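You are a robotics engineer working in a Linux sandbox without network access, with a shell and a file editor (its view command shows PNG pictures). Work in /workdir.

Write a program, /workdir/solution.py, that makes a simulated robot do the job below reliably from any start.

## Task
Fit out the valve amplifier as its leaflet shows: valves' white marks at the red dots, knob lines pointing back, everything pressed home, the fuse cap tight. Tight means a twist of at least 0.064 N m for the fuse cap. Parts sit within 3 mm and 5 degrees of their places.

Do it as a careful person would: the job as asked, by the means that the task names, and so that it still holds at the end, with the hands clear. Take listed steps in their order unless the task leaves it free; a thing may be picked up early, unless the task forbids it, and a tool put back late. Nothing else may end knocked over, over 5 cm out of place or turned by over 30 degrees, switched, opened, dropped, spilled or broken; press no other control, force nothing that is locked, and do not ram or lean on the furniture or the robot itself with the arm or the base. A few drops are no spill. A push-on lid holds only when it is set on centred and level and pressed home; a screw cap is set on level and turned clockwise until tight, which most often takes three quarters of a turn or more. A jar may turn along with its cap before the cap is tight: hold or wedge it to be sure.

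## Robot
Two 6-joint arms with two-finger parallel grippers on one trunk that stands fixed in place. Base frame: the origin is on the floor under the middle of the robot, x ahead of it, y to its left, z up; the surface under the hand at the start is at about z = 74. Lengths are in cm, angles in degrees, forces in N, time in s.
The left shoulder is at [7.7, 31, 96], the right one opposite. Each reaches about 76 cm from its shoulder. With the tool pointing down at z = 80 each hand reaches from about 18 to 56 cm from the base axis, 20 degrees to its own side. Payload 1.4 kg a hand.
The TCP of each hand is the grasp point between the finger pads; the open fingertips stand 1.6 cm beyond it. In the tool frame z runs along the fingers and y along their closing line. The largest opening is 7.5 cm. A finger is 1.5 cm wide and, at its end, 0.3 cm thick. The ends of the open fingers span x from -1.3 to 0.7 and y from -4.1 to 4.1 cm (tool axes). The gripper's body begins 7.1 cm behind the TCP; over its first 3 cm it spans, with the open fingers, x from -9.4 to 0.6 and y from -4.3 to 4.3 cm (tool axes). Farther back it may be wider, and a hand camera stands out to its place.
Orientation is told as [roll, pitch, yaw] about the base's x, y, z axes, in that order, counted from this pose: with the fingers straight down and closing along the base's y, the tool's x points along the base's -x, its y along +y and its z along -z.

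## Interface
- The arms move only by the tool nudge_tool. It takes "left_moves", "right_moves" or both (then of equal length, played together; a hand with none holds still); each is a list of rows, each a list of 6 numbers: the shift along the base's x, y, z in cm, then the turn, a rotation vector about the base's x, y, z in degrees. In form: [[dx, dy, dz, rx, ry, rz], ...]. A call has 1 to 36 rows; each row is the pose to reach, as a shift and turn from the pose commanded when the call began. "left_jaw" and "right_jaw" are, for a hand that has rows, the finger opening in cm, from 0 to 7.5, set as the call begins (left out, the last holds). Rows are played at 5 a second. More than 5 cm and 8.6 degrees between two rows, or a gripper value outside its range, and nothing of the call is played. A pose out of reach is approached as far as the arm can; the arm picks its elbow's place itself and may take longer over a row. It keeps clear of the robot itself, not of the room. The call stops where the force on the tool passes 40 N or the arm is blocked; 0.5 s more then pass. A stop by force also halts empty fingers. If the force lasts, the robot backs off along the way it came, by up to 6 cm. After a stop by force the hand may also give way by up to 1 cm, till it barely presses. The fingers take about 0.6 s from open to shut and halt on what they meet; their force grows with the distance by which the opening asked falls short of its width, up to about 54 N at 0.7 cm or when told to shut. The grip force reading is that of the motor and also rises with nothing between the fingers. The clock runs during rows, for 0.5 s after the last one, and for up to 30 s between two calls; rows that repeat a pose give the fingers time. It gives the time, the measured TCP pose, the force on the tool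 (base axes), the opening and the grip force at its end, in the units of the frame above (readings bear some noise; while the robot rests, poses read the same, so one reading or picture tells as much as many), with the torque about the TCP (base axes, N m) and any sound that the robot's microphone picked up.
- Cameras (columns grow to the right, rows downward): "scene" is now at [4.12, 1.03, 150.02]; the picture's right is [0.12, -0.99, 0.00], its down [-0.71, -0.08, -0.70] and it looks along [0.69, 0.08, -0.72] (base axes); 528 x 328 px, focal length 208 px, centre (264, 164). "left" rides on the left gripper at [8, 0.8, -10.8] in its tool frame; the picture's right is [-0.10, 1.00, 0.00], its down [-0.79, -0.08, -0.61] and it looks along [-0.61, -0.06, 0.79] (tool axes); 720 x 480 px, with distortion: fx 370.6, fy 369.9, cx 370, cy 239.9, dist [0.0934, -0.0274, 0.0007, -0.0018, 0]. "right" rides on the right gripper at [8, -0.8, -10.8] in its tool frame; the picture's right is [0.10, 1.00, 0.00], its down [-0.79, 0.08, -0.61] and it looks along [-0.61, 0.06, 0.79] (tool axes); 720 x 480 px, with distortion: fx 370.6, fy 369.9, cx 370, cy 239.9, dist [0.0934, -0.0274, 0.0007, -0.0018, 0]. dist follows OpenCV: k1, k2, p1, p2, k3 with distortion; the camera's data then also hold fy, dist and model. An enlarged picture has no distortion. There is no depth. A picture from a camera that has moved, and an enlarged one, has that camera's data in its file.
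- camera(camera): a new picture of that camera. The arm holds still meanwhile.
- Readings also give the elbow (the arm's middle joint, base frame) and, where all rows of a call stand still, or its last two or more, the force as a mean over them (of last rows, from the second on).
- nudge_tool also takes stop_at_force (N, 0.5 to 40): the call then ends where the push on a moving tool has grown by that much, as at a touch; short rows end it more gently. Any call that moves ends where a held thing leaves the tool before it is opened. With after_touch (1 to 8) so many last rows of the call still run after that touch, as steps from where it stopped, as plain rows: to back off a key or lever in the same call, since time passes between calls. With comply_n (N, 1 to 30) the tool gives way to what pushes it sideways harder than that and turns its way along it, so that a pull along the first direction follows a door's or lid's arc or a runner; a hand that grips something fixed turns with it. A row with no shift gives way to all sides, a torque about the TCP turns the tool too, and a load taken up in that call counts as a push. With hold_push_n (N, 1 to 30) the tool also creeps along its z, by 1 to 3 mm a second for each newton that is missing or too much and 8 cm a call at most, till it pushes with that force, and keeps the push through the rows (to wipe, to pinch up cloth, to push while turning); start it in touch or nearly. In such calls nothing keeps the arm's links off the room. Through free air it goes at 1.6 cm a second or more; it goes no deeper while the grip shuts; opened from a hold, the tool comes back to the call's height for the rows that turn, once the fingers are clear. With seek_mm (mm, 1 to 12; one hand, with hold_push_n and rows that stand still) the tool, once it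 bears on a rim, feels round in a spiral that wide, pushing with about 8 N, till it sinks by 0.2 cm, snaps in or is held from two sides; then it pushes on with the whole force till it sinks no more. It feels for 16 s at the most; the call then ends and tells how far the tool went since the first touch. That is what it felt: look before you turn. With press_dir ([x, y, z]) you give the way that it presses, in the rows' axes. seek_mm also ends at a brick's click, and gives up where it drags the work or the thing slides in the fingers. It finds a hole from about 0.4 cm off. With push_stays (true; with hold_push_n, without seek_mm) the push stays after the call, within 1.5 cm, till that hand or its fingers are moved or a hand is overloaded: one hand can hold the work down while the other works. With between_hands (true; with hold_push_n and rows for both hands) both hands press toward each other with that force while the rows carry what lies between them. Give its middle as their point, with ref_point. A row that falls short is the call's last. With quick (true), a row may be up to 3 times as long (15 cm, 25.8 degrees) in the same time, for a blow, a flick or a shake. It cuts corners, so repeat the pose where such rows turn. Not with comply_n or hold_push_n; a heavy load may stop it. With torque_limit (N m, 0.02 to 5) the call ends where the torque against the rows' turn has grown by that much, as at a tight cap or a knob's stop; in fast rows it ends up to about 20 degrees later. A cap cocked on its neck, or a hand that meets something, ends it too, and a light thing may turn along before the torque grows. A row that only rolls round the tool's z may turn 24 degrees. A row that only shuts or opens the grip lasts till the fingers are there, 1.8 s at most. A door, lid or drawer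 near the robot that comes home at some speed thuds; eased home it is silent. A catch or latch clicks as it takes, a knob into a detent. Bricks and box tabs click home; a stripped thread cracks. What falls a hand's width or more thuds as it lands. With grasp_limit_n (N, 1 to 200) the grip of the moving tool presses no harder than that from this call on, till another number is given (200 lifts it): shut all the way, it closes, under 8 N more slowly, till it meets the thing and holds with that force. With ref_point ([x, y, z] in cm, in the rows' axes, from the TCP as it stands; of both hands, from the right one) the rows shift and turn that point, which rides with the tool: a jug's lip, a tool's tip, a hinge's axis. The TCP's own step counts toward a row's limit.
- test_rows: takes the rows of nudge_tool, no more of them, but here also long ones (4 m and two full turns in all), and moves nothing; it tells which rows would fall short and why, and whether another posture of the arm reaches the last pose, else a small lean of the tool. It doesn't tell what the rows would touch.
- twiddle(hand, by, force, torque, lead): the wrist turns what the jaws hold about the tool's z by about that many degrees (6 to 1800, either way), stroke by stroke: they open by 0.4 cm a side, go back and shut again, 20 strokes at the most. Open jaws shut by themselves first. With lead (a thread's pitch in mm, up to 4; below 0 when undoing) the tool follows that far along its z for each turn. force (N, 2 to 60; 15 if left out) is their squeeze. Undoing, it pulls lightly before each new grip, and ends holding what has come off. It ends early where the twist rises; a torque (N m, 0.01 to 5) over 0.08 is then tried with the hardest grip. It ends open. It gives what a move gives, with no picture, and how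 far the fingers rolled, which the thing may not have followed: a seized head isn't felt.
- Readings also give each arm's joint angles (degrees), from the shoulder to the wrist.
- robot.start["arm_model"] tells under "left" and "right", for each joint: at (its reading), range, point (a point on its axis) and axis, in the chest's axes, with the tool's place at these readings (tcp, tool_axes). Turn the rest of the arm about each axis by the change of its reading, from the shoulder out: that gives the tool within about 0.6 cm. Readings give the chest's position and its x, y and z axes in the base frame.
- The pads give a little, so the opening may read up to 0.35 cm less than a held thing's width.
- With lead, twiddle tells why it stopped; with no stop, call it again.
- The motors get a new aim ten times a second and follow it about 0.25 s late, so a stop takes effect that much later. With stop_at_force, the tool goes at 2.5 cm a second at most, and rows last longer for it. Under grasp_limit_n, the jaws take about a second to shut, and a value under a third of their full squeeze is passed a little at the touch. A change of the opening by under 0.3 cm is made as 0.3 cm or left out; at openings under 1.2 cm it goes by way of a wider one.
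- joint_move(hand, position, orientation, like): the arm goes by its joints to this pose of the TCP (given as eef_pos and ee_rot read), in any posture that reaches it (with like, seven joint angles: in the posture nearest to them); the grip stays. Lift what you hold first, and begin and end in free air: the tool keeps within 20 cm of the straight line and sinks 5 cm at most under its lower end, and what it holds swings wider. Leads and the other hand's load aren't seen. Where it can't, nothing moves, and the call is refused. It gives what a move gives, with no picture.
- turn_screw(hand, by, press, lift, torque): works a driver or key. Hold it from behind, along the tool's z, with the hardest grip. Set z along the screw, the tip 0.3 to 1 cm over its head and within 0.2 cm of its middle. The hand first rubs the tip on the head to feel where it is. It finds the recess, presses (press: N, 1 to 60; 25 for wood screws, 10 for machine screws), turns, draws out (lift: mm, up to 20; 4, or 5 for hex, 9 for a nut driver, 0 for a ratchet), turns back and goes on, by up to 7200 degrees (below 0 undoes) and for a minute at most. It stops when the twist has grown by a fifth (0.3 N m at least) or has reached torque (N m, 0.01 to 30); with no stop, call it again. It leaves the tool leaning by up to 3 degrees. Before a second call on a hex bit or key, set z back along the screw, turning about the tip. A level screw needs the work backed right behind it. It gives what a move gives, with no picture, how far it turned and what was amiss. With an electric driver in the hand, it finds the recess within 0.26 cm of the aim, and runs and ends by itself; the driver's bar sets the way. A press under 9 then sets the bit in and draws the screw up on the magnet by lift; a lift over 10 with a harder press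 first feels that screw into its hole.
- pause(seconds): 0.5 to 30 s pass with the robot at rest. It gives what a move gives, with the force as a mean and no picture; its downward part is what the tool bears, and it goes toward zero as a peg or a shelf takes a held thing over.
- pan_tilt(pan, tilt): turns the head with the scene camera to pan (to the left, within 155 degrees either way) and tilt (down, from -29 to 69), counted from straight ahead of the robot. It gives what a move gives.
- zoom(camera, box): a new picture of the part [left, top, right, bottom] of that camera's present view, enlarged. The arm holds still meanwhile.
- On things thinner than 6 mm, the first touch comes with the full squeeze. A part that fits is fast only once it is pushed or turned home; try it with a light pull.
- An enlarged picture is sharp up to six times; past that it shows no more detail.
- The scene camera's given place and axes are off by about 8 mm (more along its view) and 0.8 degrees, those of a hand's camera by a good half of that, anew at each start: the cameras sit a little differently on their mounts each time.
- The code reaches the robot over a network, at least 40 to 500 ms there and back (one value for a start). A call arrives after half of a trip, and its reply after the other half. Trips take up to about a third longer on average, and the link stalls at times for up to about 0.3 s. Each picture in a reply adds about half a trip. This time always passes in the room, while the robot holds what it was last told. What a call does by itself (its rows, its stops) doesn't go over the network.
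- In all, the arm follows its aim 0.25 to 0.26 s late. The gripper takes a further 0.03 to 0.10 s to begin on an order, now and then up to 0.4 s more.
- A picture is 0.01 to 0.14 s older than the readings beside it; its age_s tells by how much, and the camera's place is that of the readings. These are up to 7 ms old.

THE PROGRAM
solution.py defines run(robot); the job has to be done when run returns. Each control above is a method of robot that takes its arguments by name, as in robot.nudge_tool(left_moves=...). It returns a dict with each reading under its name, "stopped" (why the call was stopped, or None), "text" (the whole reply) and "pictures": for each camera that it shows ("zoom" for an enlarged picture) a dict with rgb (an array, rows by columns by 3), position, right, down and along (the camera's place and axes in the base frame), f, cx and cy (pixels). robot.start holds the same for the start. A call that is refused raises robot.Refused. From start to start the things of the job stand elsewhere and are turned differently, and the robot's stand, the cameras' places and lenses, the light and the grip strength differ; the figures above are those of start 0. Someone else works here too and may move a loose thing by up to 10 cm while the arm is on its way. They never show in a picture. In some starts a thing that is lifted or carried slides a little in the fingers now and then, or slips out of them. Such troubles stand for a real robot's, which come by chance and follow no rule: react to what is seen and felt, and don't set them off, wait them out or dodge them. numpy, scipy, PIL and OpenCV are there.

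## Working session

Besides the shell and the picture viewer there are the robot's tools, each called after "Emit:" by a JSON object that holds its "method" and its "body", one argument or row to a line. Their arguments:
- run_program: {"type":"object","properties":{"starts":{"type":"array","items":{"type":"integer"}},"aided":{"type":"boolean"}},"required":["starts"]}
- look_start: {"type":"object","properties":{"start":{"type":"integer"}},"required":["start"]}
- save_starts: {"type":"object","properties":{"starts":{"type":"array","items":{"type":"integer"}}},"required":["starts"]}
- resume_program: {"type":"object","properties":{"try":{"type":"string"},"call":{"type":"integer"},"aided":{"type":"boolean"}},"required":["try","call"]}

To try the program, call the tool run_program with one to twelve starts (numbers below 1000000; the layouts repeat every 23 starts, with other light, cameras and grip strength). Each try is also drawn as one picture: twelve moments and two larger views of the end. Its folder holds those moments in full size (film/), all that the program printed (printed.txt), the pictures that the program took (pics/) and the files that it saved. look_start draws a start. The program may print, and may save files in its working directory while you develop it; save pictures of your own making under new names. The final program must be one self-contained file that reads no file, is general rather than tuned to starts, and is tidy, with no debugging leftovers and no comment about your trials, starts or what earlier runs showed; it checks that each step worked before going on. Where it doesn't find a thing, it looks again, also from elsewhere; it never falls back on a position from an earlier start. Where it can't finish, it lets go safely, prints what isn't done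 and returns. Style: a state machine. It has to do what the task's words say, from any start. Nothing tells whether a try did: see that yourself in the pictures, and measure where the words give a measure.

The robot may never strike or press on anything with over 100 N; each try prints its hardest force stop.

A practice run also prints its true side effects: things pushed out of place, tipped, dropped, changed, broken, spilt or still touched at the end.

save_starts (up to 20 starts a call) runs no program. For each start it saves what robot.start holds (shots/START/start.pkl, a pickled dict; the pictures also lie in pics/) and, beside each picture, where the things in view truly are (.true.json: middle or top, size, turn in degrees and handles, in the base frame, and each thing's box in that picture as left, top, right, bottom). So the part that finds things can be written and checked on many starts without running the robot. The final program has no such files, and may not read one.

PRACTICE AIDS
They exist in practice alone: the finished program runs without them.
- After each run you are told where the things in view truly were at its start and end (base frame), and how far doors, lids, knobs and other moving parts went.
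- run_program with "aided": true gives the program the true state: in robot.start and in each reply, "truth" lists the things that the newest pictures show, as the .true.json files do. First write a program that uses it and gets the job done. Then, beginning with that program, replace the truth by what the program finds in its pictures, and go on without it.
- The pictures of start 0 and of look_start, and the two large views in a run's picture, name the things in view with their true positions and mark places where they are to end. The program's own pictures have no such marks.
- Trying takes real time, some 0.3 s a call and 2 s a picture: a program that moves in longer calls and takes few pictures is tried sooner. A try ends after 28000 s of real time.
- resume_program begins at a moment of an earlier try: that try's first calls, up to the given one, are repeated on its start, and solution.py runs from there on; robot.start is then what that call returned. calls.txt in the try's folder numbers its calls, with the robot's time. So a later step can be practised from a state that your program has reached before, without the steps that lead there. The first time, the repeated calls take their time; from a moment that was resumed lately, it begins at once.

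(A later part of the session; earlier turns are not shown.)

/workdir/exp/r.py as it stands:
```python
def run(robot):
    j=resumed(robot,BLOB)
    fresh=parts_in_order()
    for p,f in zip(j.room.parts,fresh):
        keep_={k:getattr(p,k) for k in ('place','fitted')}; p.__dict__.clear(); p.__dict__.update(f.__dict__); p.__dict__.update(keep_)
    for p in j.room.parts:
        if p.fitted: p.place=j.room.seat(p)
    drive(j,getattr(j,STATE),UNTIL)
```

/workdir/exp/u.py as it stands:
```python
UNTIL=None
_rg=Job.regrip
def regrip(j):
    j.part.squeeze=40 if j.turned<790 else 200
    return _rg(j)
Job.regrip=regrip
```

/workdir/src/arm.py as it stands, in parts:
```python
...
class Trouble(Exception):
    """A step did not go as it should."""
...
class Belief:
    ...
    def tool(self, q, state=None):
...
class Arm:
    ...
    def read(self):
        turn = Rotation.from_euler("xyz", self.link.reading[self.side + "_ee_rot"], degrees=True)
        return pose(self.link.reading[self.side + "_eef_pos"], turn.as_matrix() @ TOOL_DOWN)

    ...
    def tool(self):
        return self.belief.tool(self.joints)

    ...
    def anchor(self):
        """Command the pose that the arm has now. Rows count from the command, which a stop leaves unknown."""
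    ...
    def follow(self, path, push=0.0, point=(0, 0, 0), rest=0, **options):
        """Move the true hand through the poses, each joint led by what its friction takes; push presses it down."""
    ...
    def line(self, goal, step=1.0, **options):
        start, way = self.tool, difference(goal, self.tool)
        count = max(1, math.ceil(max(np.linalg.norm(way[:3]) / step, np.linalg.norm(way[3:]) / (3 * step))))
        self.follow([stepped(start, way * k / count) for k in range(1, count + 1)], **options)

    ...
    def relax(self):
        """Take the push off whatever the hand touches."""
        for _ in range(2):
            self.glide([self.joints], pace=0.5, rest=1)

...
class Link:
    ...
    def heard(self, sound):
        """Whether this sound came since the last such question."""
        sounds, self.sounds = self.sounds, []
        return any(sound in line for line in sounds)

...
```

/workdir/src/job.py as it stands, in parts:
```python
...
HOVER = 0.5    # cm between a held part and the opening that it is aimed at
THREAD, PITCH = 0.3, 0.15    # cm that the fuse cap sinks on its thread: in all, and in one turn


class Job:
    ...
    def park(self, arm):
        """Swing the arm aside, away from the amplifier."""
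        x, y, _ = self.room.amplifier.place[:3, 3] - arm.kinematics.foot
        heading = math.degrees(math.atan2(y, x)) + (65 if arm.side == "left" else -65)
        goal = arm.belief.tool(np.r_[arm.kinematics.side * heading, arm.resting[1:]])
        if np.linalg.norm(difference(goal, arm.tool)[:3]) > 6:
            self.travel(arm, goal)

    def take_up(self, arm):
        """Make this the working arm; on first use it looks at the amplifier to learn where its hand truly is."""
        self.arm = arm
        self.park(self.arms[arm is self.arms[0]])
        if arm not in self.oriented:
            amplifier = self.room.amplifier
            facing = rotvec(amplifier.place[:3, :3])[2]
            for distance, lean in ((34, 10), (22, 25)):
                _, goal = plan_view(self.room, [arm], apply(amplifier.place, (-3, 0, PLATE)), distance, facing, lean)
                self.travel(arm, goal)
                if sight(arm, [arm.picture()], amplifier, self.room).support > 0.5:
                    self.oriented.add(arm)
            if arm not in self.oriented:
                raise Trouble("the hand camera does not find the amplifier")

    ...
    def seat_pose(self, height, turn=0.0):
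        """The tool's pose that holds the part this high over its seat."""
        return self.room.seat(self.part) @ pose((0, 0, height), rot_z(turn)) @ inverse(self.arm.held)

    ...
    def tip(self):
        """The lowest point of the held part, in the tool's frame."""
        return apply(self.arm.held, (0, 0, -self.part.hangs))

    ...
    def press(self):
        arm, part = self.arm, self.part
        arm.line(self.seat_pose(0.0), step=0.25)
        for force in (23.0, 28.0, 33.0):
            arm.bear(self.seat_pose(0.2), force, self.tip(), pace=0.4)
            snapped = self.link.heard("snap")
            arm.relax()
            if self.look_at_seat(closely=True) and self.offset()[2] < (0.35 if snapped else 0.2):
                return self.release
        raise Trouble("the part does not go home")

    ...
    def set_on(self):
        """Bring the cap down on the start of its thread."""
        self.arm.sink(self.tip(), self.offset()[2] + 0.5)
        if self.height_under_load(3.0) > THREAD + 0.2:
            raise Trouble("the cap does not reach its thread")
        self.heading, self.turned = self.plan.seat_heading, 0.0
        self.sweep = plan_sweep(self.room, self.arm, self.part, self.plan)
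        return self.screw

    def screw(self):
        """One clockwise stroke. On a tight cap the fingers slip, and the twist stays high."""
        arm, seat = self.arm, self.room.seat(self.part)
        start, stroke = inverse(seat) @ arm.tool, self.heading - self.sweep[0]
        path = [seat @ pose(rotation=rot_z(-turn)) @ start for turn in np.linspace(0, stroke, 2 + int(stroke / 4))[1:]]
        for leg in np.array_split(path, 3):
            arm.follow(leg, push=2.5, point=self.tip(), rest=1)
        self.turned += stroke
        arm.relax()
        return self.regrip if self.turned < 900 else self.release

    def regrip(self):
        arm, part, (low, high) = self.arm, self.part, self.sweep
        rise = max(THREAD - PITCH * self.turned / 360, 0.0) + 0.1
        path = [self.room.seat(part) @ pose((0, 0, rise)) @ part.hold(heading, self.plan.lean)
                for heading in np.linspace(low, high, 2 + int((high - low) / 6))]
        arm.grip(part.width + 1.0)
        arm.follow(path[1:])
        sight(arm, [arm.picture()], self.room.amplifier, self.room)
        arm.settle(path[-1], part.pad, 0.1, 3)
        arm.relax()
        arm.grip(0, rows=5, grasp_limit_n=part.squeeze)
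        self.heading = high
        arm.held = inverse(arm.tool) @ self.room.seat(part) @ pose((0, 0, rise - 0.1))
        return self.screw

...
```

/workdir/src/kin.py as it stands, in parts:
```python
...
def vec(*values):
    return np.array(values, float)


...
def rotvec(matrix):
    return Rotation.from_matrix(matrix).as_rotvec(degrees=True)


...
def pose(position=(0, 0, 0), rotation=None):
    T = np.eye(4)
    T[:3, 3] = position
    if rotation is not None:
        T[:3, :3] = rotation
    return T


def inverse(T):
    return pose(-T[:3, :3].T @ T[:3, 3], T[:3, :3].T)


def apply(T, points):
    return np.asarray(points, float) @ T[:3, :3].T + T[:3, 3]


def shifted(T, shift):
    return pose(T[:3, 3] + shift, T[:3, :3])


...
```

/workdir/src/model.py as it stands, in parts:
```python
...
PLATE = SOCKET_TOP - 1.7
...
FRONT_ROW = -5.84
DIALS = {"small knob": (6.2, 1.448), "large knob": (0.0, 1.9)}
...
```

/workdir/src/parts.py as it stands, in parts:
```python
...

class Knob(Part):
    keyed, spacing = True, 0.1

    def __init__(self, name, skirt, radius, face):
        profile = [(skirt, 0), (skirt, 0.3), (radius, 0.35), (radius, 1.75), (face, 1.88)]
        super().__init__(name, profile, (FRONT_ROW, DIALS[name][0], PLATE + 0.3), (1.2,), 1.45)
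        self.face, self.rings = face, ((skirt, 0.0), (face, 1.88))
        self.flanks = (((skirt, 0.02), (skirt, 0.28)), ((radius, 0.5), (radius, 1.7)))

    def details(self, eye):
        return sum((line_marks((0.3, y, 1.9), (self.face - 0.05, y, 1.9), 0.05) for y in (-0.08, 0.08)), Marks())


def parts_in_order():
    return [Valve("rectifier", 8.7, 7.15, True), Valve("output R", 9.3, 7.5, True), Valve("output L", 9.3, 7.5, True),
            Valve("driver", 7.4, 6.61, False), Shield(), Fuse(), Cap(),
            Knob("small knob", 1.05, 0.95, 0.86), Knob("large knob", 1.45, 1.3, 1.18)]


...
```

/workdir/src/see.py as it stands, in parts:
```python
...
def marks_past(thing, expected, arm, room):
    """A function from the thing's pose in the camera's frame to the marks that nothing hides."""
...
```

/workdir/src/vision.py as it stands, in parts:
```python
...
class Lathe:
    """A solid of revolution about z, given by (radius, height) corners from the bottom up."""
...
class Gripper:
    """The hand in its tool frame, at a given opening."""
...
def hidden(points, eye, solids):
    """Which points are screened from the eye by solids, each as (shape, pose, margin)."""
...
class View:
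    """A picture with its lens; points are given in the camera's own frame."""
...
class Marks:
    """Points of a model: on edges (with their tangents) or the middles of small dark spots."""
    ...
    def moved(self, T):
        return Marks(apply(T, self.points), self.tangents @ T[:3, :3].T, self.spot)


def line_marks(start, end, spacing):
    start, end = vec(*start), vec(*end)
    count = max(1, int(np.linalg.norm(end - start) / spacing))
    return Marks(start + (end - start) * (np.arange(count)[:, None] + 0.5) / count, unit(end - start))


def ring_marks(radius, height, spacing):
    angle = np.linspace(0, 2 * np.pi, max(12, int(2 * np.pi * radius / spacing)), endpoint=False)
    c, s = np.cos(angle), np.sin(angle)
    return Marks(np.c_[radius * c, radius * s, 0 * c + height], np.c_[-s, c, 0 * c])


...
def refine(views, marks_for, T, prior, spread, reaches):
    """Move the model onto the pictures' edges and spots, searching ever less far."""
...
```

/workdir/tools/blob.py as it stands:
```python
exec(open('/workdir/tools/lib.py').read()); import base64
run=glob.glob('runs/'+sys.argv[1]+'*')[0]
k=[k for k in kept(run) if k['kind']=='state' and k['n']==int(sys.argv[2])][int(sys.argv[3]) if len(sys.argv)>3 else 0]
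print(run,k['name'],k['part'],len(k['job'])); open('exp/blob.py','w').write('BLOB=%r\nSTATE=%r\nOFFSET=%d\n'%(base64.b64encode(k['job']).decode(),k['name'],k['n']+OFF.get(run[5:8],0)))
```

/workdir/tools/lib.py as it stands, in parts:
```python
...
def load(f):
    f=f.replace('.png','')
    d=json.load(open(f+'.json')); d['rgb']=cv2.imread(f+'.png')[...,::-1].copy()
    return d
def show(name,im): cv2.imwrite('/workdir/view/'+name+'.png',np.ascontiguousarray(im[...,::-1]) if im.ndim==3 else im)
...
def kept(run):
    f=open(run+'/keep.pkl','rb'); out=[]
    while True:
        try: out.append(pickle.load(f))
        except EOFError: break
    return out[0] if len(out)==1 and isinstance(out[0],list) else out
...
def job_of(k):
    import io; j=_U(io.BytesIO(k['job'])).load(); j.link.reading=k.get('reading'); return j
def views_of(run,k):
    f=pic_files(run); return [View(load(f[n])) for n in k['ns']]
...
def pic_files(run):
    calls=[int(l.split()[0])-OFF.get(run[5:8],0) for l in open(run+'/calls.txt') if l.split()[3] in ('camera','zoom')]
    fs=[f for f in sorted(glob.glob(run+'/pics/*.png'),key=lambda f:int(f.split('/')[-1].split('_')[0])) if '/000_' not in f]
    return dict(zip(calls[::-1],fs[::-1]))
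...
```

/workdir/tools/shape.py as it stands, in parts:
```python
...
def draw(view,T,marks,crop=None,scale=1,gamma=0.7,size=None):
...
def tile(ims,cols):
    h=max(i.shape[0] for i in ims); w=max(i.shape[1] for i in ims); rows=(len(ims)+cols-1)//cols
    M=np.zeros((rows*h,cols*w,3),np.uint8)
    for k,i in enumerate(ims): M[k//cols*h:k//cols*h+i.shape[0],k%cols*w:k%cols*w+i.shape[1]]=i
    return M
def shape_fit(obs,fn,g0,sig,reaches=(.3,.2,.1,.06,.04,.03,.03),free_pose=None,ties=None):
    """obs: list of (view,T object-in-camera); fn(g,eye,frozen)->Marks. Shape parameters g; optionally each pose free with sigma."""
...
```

View /workdir/view/a.png

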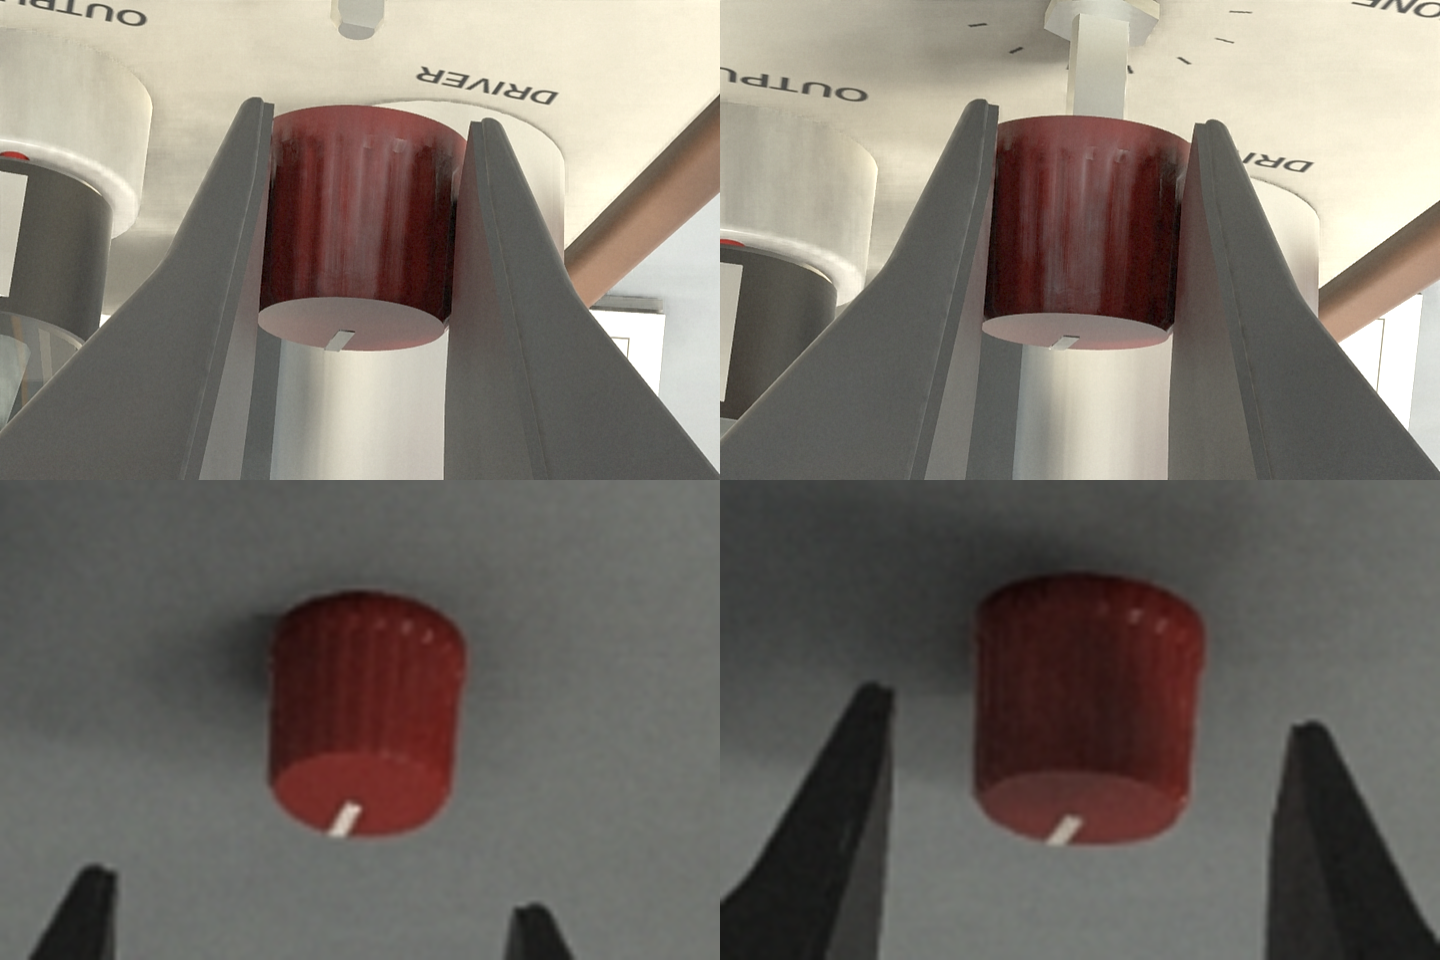

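```bash
cd /workdir && cat > tools/cal_knob.py <<'E'
exec(open('/workdir/tools/lib.py').read())
name=sys.argv[1]; obs=[]; hands=[]; amps=[]
for r in sys.argv[2:]:
  run=glob.glob('runs/'+r+'*')[0]; K=[k for k in kept(run) if 'ns' in k]; f=pic_files(run)
  for k in K:
    if k['kind']=='held' and k['name']==name:
        a=[x for x in K if x['ns'][-1]==k['ns'][-1]-1][0]; j=job_of(k); arm=j.arms[k['side']=='right']
        t=[t for t in k['reading']['truth'] if t['name']==name]
        if not t or a['support']<.7: continue
        t=t[0]; c=apply(a['T'],vec(*t['centre'])-vec(53.85,2.05,73.95)); T=k['T']
        print(k['ns'],t['centre'],t['tilt'],t['yaw']+90,'fit-truth in amp',a['T'][:3,:3].T@(apply(T,(0,0,.94))-c),rotvec(a['T'][:3,:3].T@T[:3,:3]))
        obs.append((View(load(f[k['ns'][-1]])),T,c)); hands.append((Gripper(arm.opening),arm.mount)); amps.append(a['T'])
R0=1.05 if 'small' in name else 1.45
def fn(g,eye,T,k):
    R,rf,H,l0,w,lh=g; m=Marks()
    for rr,z,sp in ((R,0,.06),(rf,H,.06)): m+=ring_marks(1,0,sp).moved(np.diag([rr,rr,1,1])).moved(pose((0,0,z)))
    for s in (-1,1): m+=Marks(np.c_[np.linspace(l0+.05,rf-.1,8),np.full(8,s*w),np.full(8,H+lh)],(1,0,0))
    m+=Marks([(l0,y,H+lh) for y in (-.04,0,.04)],(0,1,0))
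    if k is None: return m,None
    body=Lathe([(R,0),(R,.25),(R-.1,.3),(R-.1,H-.12),(rf,H)])
    return m,~hidden(m.points,eye,[(body,np.eye(4),-.02),(hands[k][0],inverse(hands[k][1]@T),.1)])
g,s,Ts,st=shape_fit([(v,T) for v,T,c in obs],fn,(R0,R0-.17,1.85,.28,.075,.02),(.001,.1,.1,.1,.03,.02),reaches=(.1,.08,.06,.04,.03,.02,.015,.015,.012,.012),free_pose=(.5,.5,.5,5,5,5))
print('%.4f '*len(g)%tuple(g),s,st); ims=[]
for i,((v,_,c),T) in enumerate(zip(obs,Ts)):
    p=apply(T,(0,0,g[2]/2))
    print('scale %.3f'%(np.linalg.norm(c)/np.linalg.norm(p)),amps[i][:3,:3].T@(p-c),rotvec(amps[i][:3,:3].T@T[:3,:3]))
    m,vis=fn(g,inverse(T)[:3,3],T,i); ims.append(draw(v,T,m[vis],crop=20,size=(480,560)))
show('a',tile(ims[:6],3))
E
python3 tools/cal_knob.py "small knob" 024
```

```text
[504] [47.6, 8.3, 83.5] 5 2.0 fit-truth in amp [-0.43 -0.1   0.12] [-0.74  3.16  0.64]
[510] [48.4, 8.4, 81.8] 6 2.0 fit-truth in amp [-0.37 -0.    0.03] [-1.89  4.28  0.42]
[534] [48.3, 8.2, 81.7] 5 1.0 fit-truth in amp [-0.34 -0.03  0.07] [-1.39  3.77 -0.25]
[559] [48.2, 8.2, 81.6] 12 2.0 fit-truth in amp [-0.24 -0.    0.04] [-3.3  10.77 -0.22]
1.0502 0.8808 1.7854 0.1106 0.0793 0.0330  [0.   0.01 0.02 0.01 0.   0.  ] [0.97, 0.97, 0.99, 0.82]
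scale 1.072 [-0.95 -0.23  0.37] [-1.29  4.45  0.76]
scale 1.068 [-0.95 -0.14  0.28] [-2.34  5.51  0.95]
scale 1.069 [-0.95 -0.18  0.3 ] [-1.8   4.71 -0.22]
scale 1.066 [-0.93 -0.17  0.23] [-3.65 13.23 -0.38]
```

View /workdir/view/a.png

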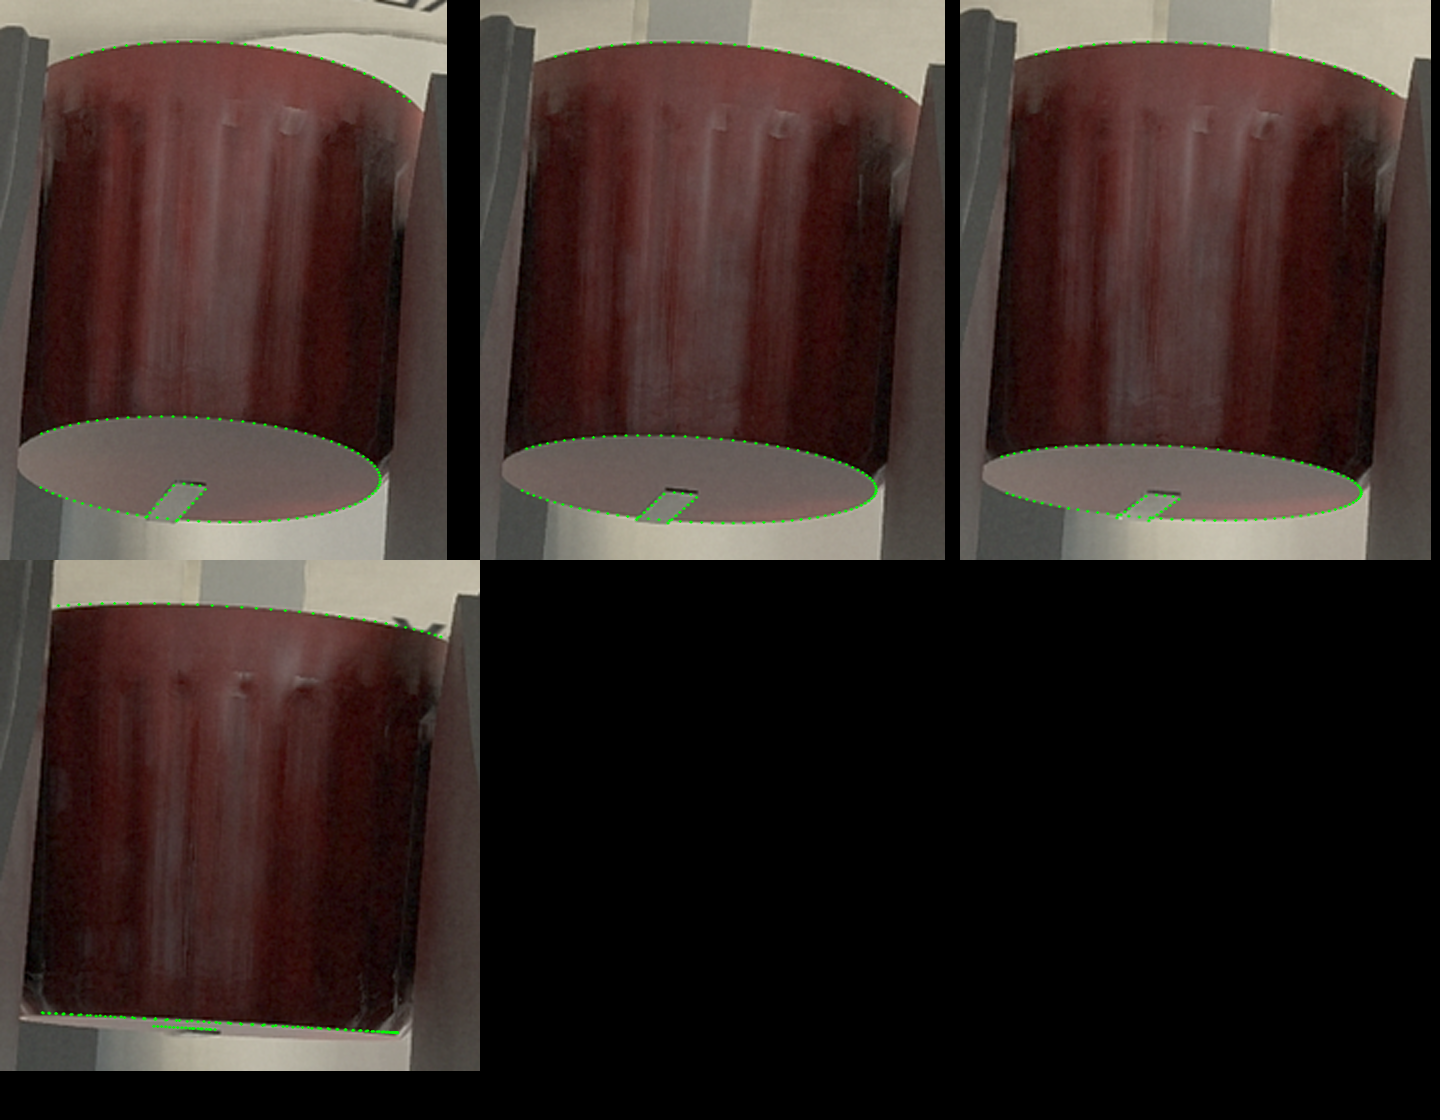

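```bash
cd /workdir && sed -i 's/(R0,R0-.17,1.85,.28,.075,.02),(.001,.1,.1,.1,.03,.02)/(R0,R0-.11,1.9,.12,.085,.035),(.1,.1,.001,.1,.03,.02)/; s/inverse(hands\[k\]\[1\]@T),.1)/inverse(hands[k][1]@T),.0)/' tools/cal_knob.py && sed -i 's/T=k\[.T.\]$/T=k["T"]; T=shifted(T,apply(T,(0,0,.94))*(np.linalg.norm(c)\/np.linalg.norm(apply(T,(0,0,.94)))-1))/' tools/cal_knob.py && python3 tools/cal_knob.py "small knob" 024 | tail -5; ls runs/005_start0/pics | head -60 | tr '\n' ' '
```

```text
1.1497 0.9417 1.9000 0.1529 0.0851 0.0263  [0.01 0.   0.   0.01 0.   0.  ] [0.97, 0.95, 0.97, 0.87]
scale 1.000 [-0.03 -0.01 -0.05] [-1.25  4.4   1.24]
scale 0.998 [-0.02  0.07 -0.1 ] [-2.3   5.5   1.73]
scale 0.999 [-0.    0.03 -0.04] [-1.76  4.71  0.73]
scale 0.998 [ 0.01  0.04 -0.03] [-3.71 11.02 -4.15]
000_left.json 000_left.png 000_right.json 000_right.png 000_scene.json 000_scene.png 003_right.json 003_right.png 004_zoom.json 004_zoom.png 007_right.json 007_right.png 008_zoom.json 008_zoom.png 012_right.json 012_right.png 013_zoom.json 013_zoom.png 017_right.json 017_right.png 018_zoom.json 018_zoom.png 019_zoom.json 019_zoom.png 020_zoom.json 020_zoom.png 023_right.json 023_right.png 025_right.json 025_right.png 028_right.json 028_right.png 029_zoom.json 029_zoom.png 035_left.json 035_left.png 037_zoom.json 037_zoom.png 039_left.json 039_left.png 040_zoom.json 040_zoom.png 043_left.json 043_left.png 044_zoom.json 044_zoom.png 048_left.json 048_left.png 049_zoom.json 049_zoom.png 050_zoom.json 050_zoom.png 052_left.json 052_left.png 053_zoom.json 053_zoom.png 057_left.json 057_left.png 058_zoom.json 058_zoom.png 
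```

```bash
cd /workdir && python3 - <<'E'
s=open('src/parts.py').read()
a=s.index('class Knob(Part):'); b=s.index('def parts_in_order')
s=s[:a]+'''class Knob(Part):
    keyed, spacing = True, 0.07

    def __init__(self, name, radius):
        skirt, self.face = radius + 0.1, radius - 0.11
        profile = [(skirt, 0), (skirt, 0.2), (radius, 0.35), (radius, 1.79), (self.face, 1.9)]
        super().__init__(name, profile, (FRONT_ROW, DIALS[name][0], PLATE + 0.3), (1.2,), 1.3)
        self.rings, self.flanks = ((skirt, 0.0), (self.face, 1.9)), (((radius - 0.02, 0.5), (radius - 0.02, 1.7)),)

    def details(self, eye):
        sides = (line_marks((0.2, y, 1.926), (self.face - 0.05, y, 1.926), 0.05) for y in (-0.085, 0.085))
        return sum(sides, Marks())


'''+s[b:]
s=s.replace('Knob("small knob", 1.05, 0.95, 0.86), Knob("large knob", 1.45, 1.3, 1.18)','Knob("small knob", 1.05), Knob("large knob", 1.45)')
open('src/parts.py','w').write(s)
E
cat > /tmp/a.py <<'E'
exec(open('/workdir/tools/lib.py').read())
run='runs/024_start0'; ims=[]; p=parts_in_order()[7]
for k in kept(run):
    if 'ns' in k and k['name']=='small knob' and k['kind']=='sight':
        j=job_of(k); arm=j.arms[1]; v=views_of(run,k)[-1]; T=shifted(k['T'],k['T'][:3,3]*.06); j.room.parts[7]=p
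        mf=marks_past(p,T,arm,j.room); f=refine([v],mf,T,T,(1,1,1,2,2,5),(.3,.2,.12,.07,.05)); print(f.support,(arm.tool@arm.mount@f.T)[:3,3],j.room.parts[7].place)
        ims.append(draw(v,f.T,mf(f.T),crop=15,size=(480,480)))
show('a',tile(ims,3))
E
python3 /tmp/a.py
```

```text
0.8712871 [ 57.12 -35.05  73.81] None
0.9226486 [ 56.95 -35.08  73.66] None
0.87740606 [ 56.89 -35.24  73.75] None
```

View /workdir/view/a.png

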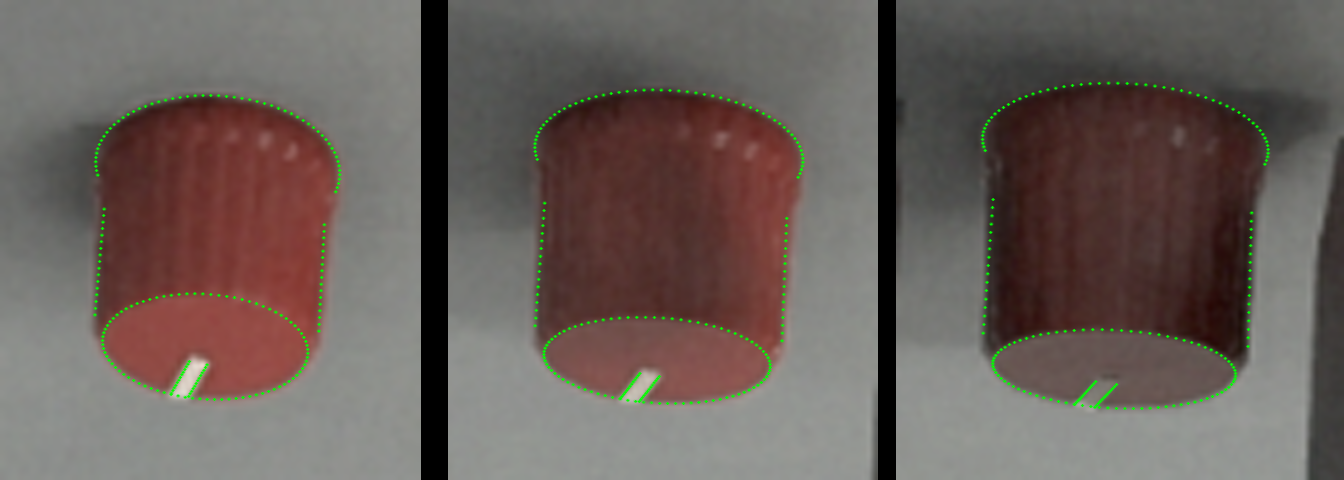

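```bash
cd /workdir && python3 - <<'E'
s=open('src/job.py').read()
s=s.replace('''        self.arm = arm
        self.park(self.arms[arm is self.arms[0]])
''','''        self.arm = arm
        for each in self.arms:
            each.anchor()
        self.park(self.arms[arm is self.arms[0]])
''')
a=s.index('        for leg in np.array_split'); b=s.index('    def regrip')
s=s[:a]+'''        arm.follow(path, push=2.5, point=self.tip(), rest=2)
        self.turned += stroke
        self.twists.append(self.link.reading[arm.side + "_torque"][2])
        arm.relax()
        if len(self.twists) > 4 and min(self.twists[-2:]) > np.median(self.twists[:-2]) + TIGHT:
            return self.release
        if self.turned > 1300:
            raise Trouble("the cap does not get tight")
        return self.regrip

'''+s[b:]
s=s.replace("self.heading, self.turned = self.plan.seat_heading, 0.0","self.heading, self.turned, self.twists = self.plan.seat_heading, 0.0, []")
s=s.replace('''in one turn
''','''in one turn
TIGHT = 0.13   # N m by which a tight cap's twist stands over that of a running one
''')
s=s.replace('''        arm.line(self.seat_pose(0.0), step=0.25)
        for force''','''        arm.line(self.seat_pose(0.0), step=0.25)
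        self.link.heard("snap")
        for force''')
open('src/job.py','w').write(s)
s=open('src/parts.py').read()
s=s.replace("keyed, spacing = True, 0.07","keyed, spacing, squeeze = True, 0.07, 50.0")
open('src/parts.py','w').write(s)
E
echo "UNTIL=None" > exp/u.py; ./b.sh exp/blob.py exp/u.py exp/r.py
```

```text
(no output)
```

Emit:
{"method": "resume_program", "body": {
  "try": "024_start0",
  "call": 478,
  "aided": true
}}

```text
start 0: the program ran to its end; ended at 943 s after 105 calls; force stops 0; side effects: none; picture: runs/026_start0/film.png
truly, at the start (base frame, cm): small driver valve middle [44.7, -25.1, 79.0], turned -37.0 degrees; black output valve middle [43.7, -18.0, 79.9], turned -52.0 degrees; black output valve middle [51.8, -24.2, 79.9], turned -122.0 degrees; red rectifier valve middle [50.8, -17.0, 79.6], turned -102.0 degrees; valve shield middle [62.6, 26.3, 78.8], turned -112.0 degrees; fuse cap middle [41.5, 24.3, 75.1], turned -111.0 degrees; large knob middle [36.9, 15.9, 74.9], turned -51.0 degrees; small knob middle [57.2, -35.2, 74.9], turned -96.0 degrees; black key middle [48.2, 34.0, 75.3], turned -89.0 degrees; white high c key middle [50.7, 44.4, 74.8], turned -91.0 degrees; white d key middle [50.7, 49.8, 74.8], turned -92.0 degrees; white f key middle [50.7, 39.0, 74.8], turned -91.0 degrees; white a key middle [50.7, 55.2, 74.8], turned -92.0 degrees; black key middle [60.0, 34.0, 75.3], turned -88.0 degrees; fuse block middle [54.7, 24.8, 74.8], turned -90.0 degrees; valve block middle [47.8, -21.1, 75.0], turned -82.0 degrees
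truly, at the end (base frame, cm): black output valve middle [53.8, -1.1, 84.9], turned -90.0 degrees; black output valve middle [53.8, 4.7, 84.9], turned -90.0 degrees; red rectifier valve middle [53.8, -6.9, 84.6], turned -90.0 degrees; valve shield middle [53.8, 10.8, 84.0], turned -116.0 degrees; fuse cap middle [48.0, -6.5, 81.6], turned -110.0 degrees; large knob middle [48.0, 2.0, 80.4], turned -90.0 degrees; small knob middle [48.0, 8.2, 80.4], turned -90.0 degrees; white d key middle [50.7, 49.8, 74.8], turned -92.0 degrees; white high c key middle [50.7, 44.4, 74.8], turned -91.0 degrees; black key middle [48.2, 34.0, 75.3], turned -89.0 degrees; white f key middle [50.7, 39.0, 74.8], turned -91.0 degrees; white a key middle [50.7, 55.2, 74.8], turned -92.0 degrees; valve block middle [47.5, -21.2, 75.0], turned -83.0 degrees; black key middle [60.0, 34.0, 75.3], turned -88.0 degrees; fuse block middle [54.8, 24.9, 74.8], turned -90.0 degrees
```

```bash
cd /workdir && cut -c1-215 runs/026_start0/log.txt | grep -v "nudge1 \|joint" | head -120
```

```text
[478] approach small knob t=784 cpu=0 
   #481 nudge0 t=794 p=[ 26.19 -45.69  97.45] tr=[0. 0. 0. 0. 0. 0.] Fz=0 Mz=-0.02 o=3.56/0.1 T(57.2, -35.2, 74.9)/-6/0 
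   #482 nudge12 t=797 p=[ 52.43 -35.86  82.09] tr=[ 0.22  0.54  0.49 -1.06 -0.42  0.33] Fz=1 Mz=-0.01 o=3.56/0.0 T(57.2, -35.2, 74.9)/-6/0 
  #483 sight small knob 0.89/203 dtool=[ 0.12 -0.01  0.16 -0.01 -0.3  -0.01] at=[ 57.11 -35.08  73.99] -5 d=[-0.09  0.12 -0.01  0.56] T(57.2, -35.2, 74.9)/-6/0  1.2s
[483] reach small knob t=797 cpu=4 ('right', 35, 10, 10, 1.5)
   #484 nudge7 t=801 p=[ 54.62 -35.04  77.51] tr=[ 0.01  0.77 -0.65 -0.56 -0.33  0.08] Fz=0 Mz=0.02 o=3.56/0.0 T(57.2, -35.2, 74.9)/-6/0 
  #487 sight small knob 0.92/201 dtool=[-0.02  0.01  0.    0.02  0.04  0.01] at=[ 57.15 -35.08  73.99] -6 d=[ 0.04  0.   -0.   -0.35] T(57.2, -35.2, 74.9)/-6/0  0.1s
   #488 nudge4 t=806 p=[ 56.29 -35.23  75.65] tr=[ 0.24  0.78 -0.47 -0.25 -0.    0.14] Fz=2 Mz=0.06 o=3.56/0.1 T(57.2, -35.2, 74.9)/-6/0 
  #491 sight small knob 0.92/201 dtool=[ 0.02 -0.    0.03 -0.02 -0.04  0.02] at=[ 57.12 -35.08  73.99] -6 d=[-0.03  0.   -0.   -0.4 ] T(57.2, -35.2, 74.9)/-6/0  0.1s
[491] grasp small knob t=808 cpu=4 
   #492 nudge8 t=811 p=[ 56.43 -35.08  75.8 ] tr=[ 0.13  0.55 -0.24  0.23  0.19  0.1 ] Fz=1 Mz=-0.02 o=1.98/53.8 T(57.2, -35.1, 75.0)/-5/0 
[492] lift small knob t=811 cpu=4 
   #493 nudge4 t=813 off=[  9.35 -43.37  -4.41  -0.17  -0.43  -6.27] tr=[ 0.08 -0.79 -0.22  0.65 -0.    0.07] Fz=-1 Mz=0.05 o=1.98/53.9 T(57.3, -35.2, 76.0)/-5/0 
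   #494 nudge4 t=815 off=[  8.94 -43.44  -0.73  -0.12   0.23  -6.36] tr=[-0.1  -0.79 -0.74  0.51 -0.44 -0.05] Fz=-2 Mz=0.02 o=1.98/54.1 T(56.9, -35.1, 79.7)/-5/0 
[494] carry small knob t=815 cpu=4 
   #495 nudge20 t=822 off=[-0.36 -0.11  4.36  0.07  0.26 -0.05] tr=[-0.13  0.86 -1.12  0.03  0.12 -0.29] Fz=0 Mz=0.01 o=1.98/53.9 T(47.6, 8.1, 84.7)/1/0 
  #496 sight amplifier 0.93/143 dtool=[-0.07  0.04 -0.09 -0.01  0.25  0.28]  off=[-0.44 -0.07  4.27  0.06  0.51  0.23] 0.1s
  #497 held small knob 0.98/154 dtool=[0. 0. 0. 0. 0. 0.] dheld=[ 0.01 -0.   -0.01 -0.21 -0.29  1.18] off=[-0.43 -0.08  4.26 -0.14  0.22  1.41] 0.2s
[497] align small knob t=822 cpu=7 
   #498 nudge4 t=824 off=[ 0.06  0.05  1.89 -0.22  0.07 -0.07] tr=[-0.23  0.75 -0.36 -0.31  0.17  0.2 ] Fz=0 Mz=0.02 o=1.98/54.1 T(48.1, 8.3, 82.4)/0/0 
  #502 sight amplifier 0.91/146 dtool=[ 0.02 -0.02 -0.02 -0.03  0.07 -0.01]  off=[ 0.23  0.17  1.93 -0.15  0.06 -0.22] 0.1s
  #503 held small knob 0.98/153 dtool=[0. 0. 0. 0. 0. 0.] dheld=[-0.   -0.   -0.    0.02  0.02  0.21] off=[ 0.23  0.17  1.93 -0.13  0.08 -0.01] 0.2s
  #507 sight amplifier 0.93/147 dtool=[ 0.02 -0.01 -0.02 -0.    0.02 -0.04]  off=[-0.08 -0.08  1.71 -0.55  0.93  0.06] 0.1s
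  #509 sight amplifier 0.92/146 dtool=[ 0.02  0.01  0.02  0.03 -0.01  0.04]  off=[ 0.05  0.07  1.78 -0.21  0.67  0.07] 0.1s
[509] insert small knob t=834 cpu=7 
   #510 nudge7 t=837 off=[-0.07  0.02  0.9  -0.55  1.11  0.09] tr=[-0.06  1.08 -0.12  0.1  -0.07 -0.1 ] Fz=1 Mz=0.02 o=1.98/53.7 T(48.0, 8.2, 81.4)/0/1 
   #511 nudge6 t=839 off=[-0.12  0.01  0.13 -0.86  1.34  0.11] tr=[-0.09  0.9  -0.18  0.62 -0.09 -0.07] Fz=0 Mz=-0.01 o=1.98/54.0 T(48.0, 8.2, 80.6)/0/2 
  #512 height 0.12 read 0.13 at 3.0 N T(48.0, 8.2, 80.6)/0/2
[512] press small knob t=839 cpu=8 
   #513 nudge3 t=841 off=[-0.09  0.14  0.16 -0.17  0.45  0.15] tr=[ 0.03 -1.22  1.64 -1.67  0.5  -0.31] Fz=1 Mz=0.0 o=1.98/54.1 T(48.0, 8.2, 80.6)/0/1 
   #514 nudge15 t=846 off=[-0.05  0.   -0.08 -0.16 -0.07 -0.21] tr=[-0.11  8.75  5.29 11.86 -4.83 -0.23] Fz=21 Mz=-0.1 o=1.94/53.8 T(48.0, 8.2, 80.4)/0/0 stopped in row 15 (right hand): the arm was blocked; the comm
   #516 nudge2 t=848 off=[-0.03  0.01  0.01  0.17 -0.11 -0.68] tr=[-0.01  0.11 -0.11  0.01  0.02 -0.25] Fz=0 Mz=-0.09 o=1.94/54.0 T(48.0, 8.2, 80.4)/0/0 
   #517 nudge2 t=849 off=[-0.04  0.03  0.01  0.17 -0.11 -0.78] tr=[-0.03 -0.05  0.1  -0.09 -0.07 -0.12] Fz=0 Mz=-0.02 o=1.94/54.1 T(48.0, 8.2, 80.4)/0/0 
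  #518 sight amplifier 0.92/118 dtool=[ 0.02 -0.03 -0.04 -0.01  0.04 -0.04]  off=[-0.02 -0.01 -0.03  0.16 -0.06 -0.82] 0.1s
  #519 held small knob 0.98/147 dtool=[0. 0. 0. 0. 0. 0.] dheld=[-0.02 -0.01  0.   -0.44 -0.03  0.91] off=[-0.04 -0.01 -0.02 -0.28 -0.1   0.08] 0.2s
[519] release small knob t=849 cpu=8 
   #520 nudge4 t=852 off=[-0.04 -0.01 -0.02 -0.2  -0.08  0.04] tr=[-0.02 -0.01  0.03 -0.03 -0.02 -0.18] Fz=-0 Mz=0.0 o=2.95/0.0 T(48.0, 8.2, 80.4)/0/0 
   #521 nudge5 t=854 p=[47.26  8.07 84.54] tr=[-0.03 -1.04 -0.54  0.53 -0.36 -0.29] Fz=-3 Mz=-0.03 o=2.95/0.0 T(48.0, 8.2, 80.4)/0/0 
  #522 sight amplifier 0.89/129 dtool=[-0.05  0.04 -0.09 -0.03  0.08  0.11]   0.1s
  #522 sight small knob 0.83/201 dtool=[ 0.   -0.   -0.01 -0.   -0.01 -0.01] at=[47.89  8.27 79.48] -0 d=[-0.02 -0.02  0.01 -0.19] T(48.0, 8.2, 80.4)/0/0  0.1s
[522] choose small knob t=854 cpu=8 
[522] approach large knob t=854 cpu=8 
   #525 nudge8 t=861 p=[33.91 11.9  81.  ] tr=[ 0.35 -0.65 -0.07 -0.1  -0.12 -0.12] Fz=-1 Mz=-0.03 o=4.25/0.0 T(36.9, 15.9, 74.9)/39/0 
  #526 sight amplifier 0.68/60 dtool=[ 0.13 -0.39 -0.16 -0.54 -0.07 -0.59]   0.7s
  #526 sight large knob 0.91/272 dtool=[ 0.01  0.   -0.04 -0.01 -0.01  0.01] at=[36.75 15.82 74.01] 38 d=[-0.15 -0.08  0.01 -0.85] T(36.9, 15.9, 74.9)/39/0  0.2s
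[526] reach large knob t=861 cpu=11 ('right', 35, 10, 10, 1.3)
   #527 nudge6 t=865 p=[35.14 13.97 77.64] tr=[ 0.22  0.88 -0.54 -0.73 -0.24 -0.04] Fz=2 Mz=0.0 o=4.25/0.1 T(36.9, 15.9, 74.9)/39/0 
  #530 sight large knob 0.89/271 dtool=[ 0.1  -0.07 -0.01 -0.06 -0.12 -0.13] at=[36.73 15.82 74.02] 38 d=[-0.02 -0.    0.    0.02] T(36.9, 15.9, 74.9)/39/0  0.2s
   #531 nudge4 t=869 p=[36.15 15.01 75.65] tr=[-0.1   1.02 -0.95  0.4   0.01  0.03] Fz=2 Mz=-0.01 o=4.25/0.0 T(36.9, 15.9, 74.9)/39/0 
  #533 sight large knob 0.89/271 dtool=[-0.09  0.07 -0.01  0.05  0.06  0.19] at=[36.74 15.81 74.02] 38 d=[ 0.01 -0.01  0.   -0.66] T(36.9, 15.9, 74.9)/39/0  0.2s
[533] grasp large knob t=870 cpu=11 
   #534 nudge8 t=874 p=[36.23 15.39 75.79] tr=[-0.13  0.69 -0.43 -0.4  -0.45 -0.18] Fz=1 Mz=-0.02 o=2.77/54.2 T(36.9, 15.9, 75.0)/39/0 
[534] lift large knob t=874 cpu=11 
   #535 nudge4 t=875 off=[-11.36  13.57  -4.9   -0.28   0.3   37.45] tr=[-0.11 -1.12 -0.53  0.45 -0.27 -0.17] Fz=-1 Mz=0.0 o=2.77/54.3 T(36.7, 15.7, 75.5)/39/1 
   #536 nudge5 t=877 off=[-11.5   13.53  -1.03  -0.44   0.64  37.59] tr=[ 0.06 -1.2  -0.53  0.17 -0.08 -0.06] Fz=-3 Mz=-0.03 o=2.77/54.2 T(36.7, 15.6, 79.3)/39/1 
[536] carry large knob t=877 cpu=11 
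   #537 nudge9 t=880 off=[-0.07  0.3   4.66  0.34  0.23  0.87] tr=[-0.07  0.21  0.75 -0.77  0.77  0.49] Fz=1 Mz=0.0 o=2.77/54.1 T(48.1, 2.5, 85.1)/3/1 
  #538 sight amplifier 0.90/151 dtool=[-0.09  0.16  0.04  0.2   0.16  0.4 ]  off=[-0.16  0.47  4.7   0.54  0.39  1.27] 0.1s
  #539 held large knob 0.92/219 dtool=[0. 0. 0. 0. 0. 0.] dheld=[ 0.03 -0.02  0.   -0.45  0.56  0.87] off=[-0.13  0.46  4.7   0.08  0.93  2.14] 0.2s
[539] align large knob t=880 cpu=12 
   #540 nudge5 t=883 off=[-0.17  0.06  1.64 -0.32  0.8   0.11] tr=[-0.08  0.46  0.34 -0.86  0.56  0.13] Fz=0 Mz=0.04 o=2.77/53.7 T(48.1, 2.1, 82.1)/1/0 
  #542 sight amplifier 0.93/154 dtool=[ 0.05 -0.03 -0.    0.02 -0.01 -0.06]  off=[ 0.18  0.07  1.73 -0.19 -0.11 -0.21] 0.1s
  #543 held large knob 0.93/220 dtool=[0. 0. 0. 0. 0. 0.] dheld=[-0.    0.    0.    0.05  0.01  0.21] off=[ 0.18  0.07  1.73 -0.14 -0.1  -0.01] 0.2s
  #547 sight amplifier 0.93/154 dtool=[ 0.16 -0.11  0.    0.04 -0.14 -0.26]  off=[ 0.08  0.12  1.67 -0.03  0.18 -0.16] 0.1s
[547] insert large knob t=889 cpu=12 
   #548 nudge6 t=892 off=[ 0.21 -0.01  1.28 -0.05  0.28 -0.26] tr=[ 0.01  1.43 -0.   -0.18  0.26  0.09] Fz=3 Mz=-0.01 o=2.77/54.4 T(48.3, 2.1, 81.8)/0/0 
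   #549 nudge8 t=894 off=[ 0.25 -0.02  1.26 -0.13  0.26 -0.42] tr=[-0.    2.13  0.15 -0.26  0.06 -0.04] Fz=6 Mz=0.04 o=2.77/53.7 T(48.3, 2.2, 81.8)/0/0 
  #550 height 1.34 read 1.26 at 3.0 N T(48.3, 2.2, 81.8)/0/0
   #551 nudge7 t=897 off=[ 0.29  0.14  2.01  0.38 -0.24 -0.32] tr=[-0.08 -1.01  0.06 -0.35  0.1  -0.05] Fz=-2 Mz=0.03 o=2.77/53.8 T(48.4, 2.2, 82.3)/0/1 
[551] align large knob t=897 cpu=12 
  #556 sight amplifier 0.94/155 dtool=[-0.06 -0.03 -0.05 -0.07  0.17  0.04]  off=[ 0.18  0.21  1.95  0.12 -0.32 -0.16] 0.1s
  #557 held large knob 0.94/220 dtool=[0. 0. 0. 0. 0. 0.] dheld=[-0.01 -0.    0.   -0.05  0.24  0.15] off=[ 0.17  0.21  1.95  0.07 -0.08 -0.  ] 0.2s
[557] insert large knob t=901 cpu=13 
   #558 nudge8 t=905 off=[ 0.06  0.06  1.27 -0.6   0.39 -0.02] tr=[-0.01  1.38 -0.22 -0.22  0.07 -0.16] Fz=2 Mz=0.0 o=2.77/54.4 T(48.3, 2.1, 81.8)/0/0 
   #559 nudge8 t=908 off=[ 0.17  0.09  1.24 -0.71  0.46 -0.08] tr=[ 0.04  1.9   0.4  -0.54  0.03 -0.13] Fz=4 Mz=-0.01 o=2.77/53.9 T(48.4, 2.2, 81.7)/0/0 
  #560 height 1.34 read 1.24 at 3.0 N T(48.4, 2.2, 81.7)/0/0
   #561 nudge7 t=911 off=[ 0.17  0.09  1.69 -0.33  0.24  0.06] tr=[ 0.09 -1.17 -0.06 -0.36  0.25 -0.  ] Fz=-1 Mz=-0.03 o=2.77/54.0 T(48.3, 2.2, 82.1)/1/0 
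[561] align large knob t=911 cpu=13 
  #566 sight amplifier 0.93/154 dtool=[-0.02 -0.02 -0.03 -0.05  0.06  0.04]  off=[ 0.03  0.12  1.71 -0.25  0.13  0.05] 0.1s
  #567 held large knob 0.93/221 dtool=[0. 0. 0. 0. 0. 0.] dheld=[-0.01  0.01  0.    0.33  0.35  0.1 ] off=[0.02 0.14 1.71 0.08 0.47 0.16] 0.2s
  #570 sight amplifier 0.94/154 dtool=[-0.    0.02  0.03  0.03 -0.02  0.01]  off=[0.04 0.11 1.69 0.05 0.34 0.21] 0.1s
[570] insert large knob t=919 cpu=14 
   #571 nudge6 t=921 off=[-0.28 -0.05  0.73 -0.58  1.32  0.31] tr=[-0.    0.93 -0.31  0.08  0.01  0.01] Fz=1 Mz=-0.01 o=2.77/54.0 T(48.0, 2.0, 81.2)/1/1 
  #572 height 0.80 read 0.73 at 3.0 N T(48.0, 2.0, 81.2)/1/1
[572] press large knob t=921 cpu=14 
   #573 nudge4 t=924 off=[-0.19 -0.07  0.07 -0.37  0.74  0.07] tr=[ 0.08  0.73  0.94 -1.68  0.51  0.19] Fz=4 Mz=0.01 o=2.77/54.2 T(48.0, 2.0, 80.5)/0/0 
   #574 nudge14 t=928 off=[-0.24 -0.04 -0.07 -0.17  0.58 -0.01] tr=[-0.06  8.13  5.32 12.58 -4.03 -0.19] Fz=21 Mz=-0.04 o=2.77/54.1 T(48.0, 2.0, 80.4)/0/0 stopped in row 14 (right hand): the arm was blocked; the com
   #576 nudge2 t=930 off=[-0.2  -0.07 -0.02 -0.17  0.58 -0.11] tr=[ 0.02 -0.01 -0.01  0.02  0.01  0.02] Fz=0 Mz=0.03 o=2.77/53.9 T(48.0, 2.0, 80.4)/0/0 
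   #577 nudge2 t=932 off=[-0.2  -0.07 -0.02 -0.17  0.58 -0.21] tr=[-0.01 -0.02  0.04 -0.05 -0.06 -0.1 ] Fz=-1 Mz=-0.01 o=2.77/54.1 T(48.0, 2.0, 80.4)/0/0 
  #578 sight amplifier 0.85/134 dtool=[-0.02  0.03  0.03  0.03  0.01  0.08]  off=[-0.22 -0.04  0.01 -0.14  0.58 -0.13] 0.1s
  #579 held large knob 0.95/221 dtool=[0. 0. 0. 0. 0. 0.] dheld=[-0.02 -0.    0.01 -0.03  0.22  0.3 ] off=[-0.24 -0.04  0.02 -0.17  0.81  0.17] 0.2s
[579] release large knob t=932 cpu=14 
   #580 nudge4 t=935 off=[-0.24 -0.04  0.02 -0.09  0.82  0.22] tr=[ 0.02  0.02 -0.04  0.04  0.05 -0.06] Fz=0 Mz=0.01 o=3.67/0.1 T(48.0, 2.0, 80.4)/0/0 
   #581 nudge5 t=937 p=[46.98  1.84 84.56] tr=[-0.08 -0.99 -0.56  0.42 -0.19 -0.16] Fz=-3 Mz=0.01 o=3.67/0.1 T(48.0, 2.0, 80.4)/0/0 
  #582 sight amplifier 0.92/146 dtool=[-0.03 -0.   -0.08 -0.07  0.1   0.04]   0.1s
  #582 sight large knob 0.85/271 dtool=[-0.01 -0.01 -0.02 -0.02  0.01 -0.01] at=[47.72  2.05 79.53] 1 d=[ 0.   -0.01  0.01  0.93] T(48.0, 2.0, 80.4)/0/0  0.2s
[582] choose large knob t=937 cpu=14 
[582] finish None t=937 cpu=14 
   #583 nudge21 t=943 p=[ 26.65 -45.9   98.58] tr=[ 0.27 -0.61  0.01  0.84 -0.32  0.16] Fz=0 Mz=-0.02 o=3.67/0.0  
```

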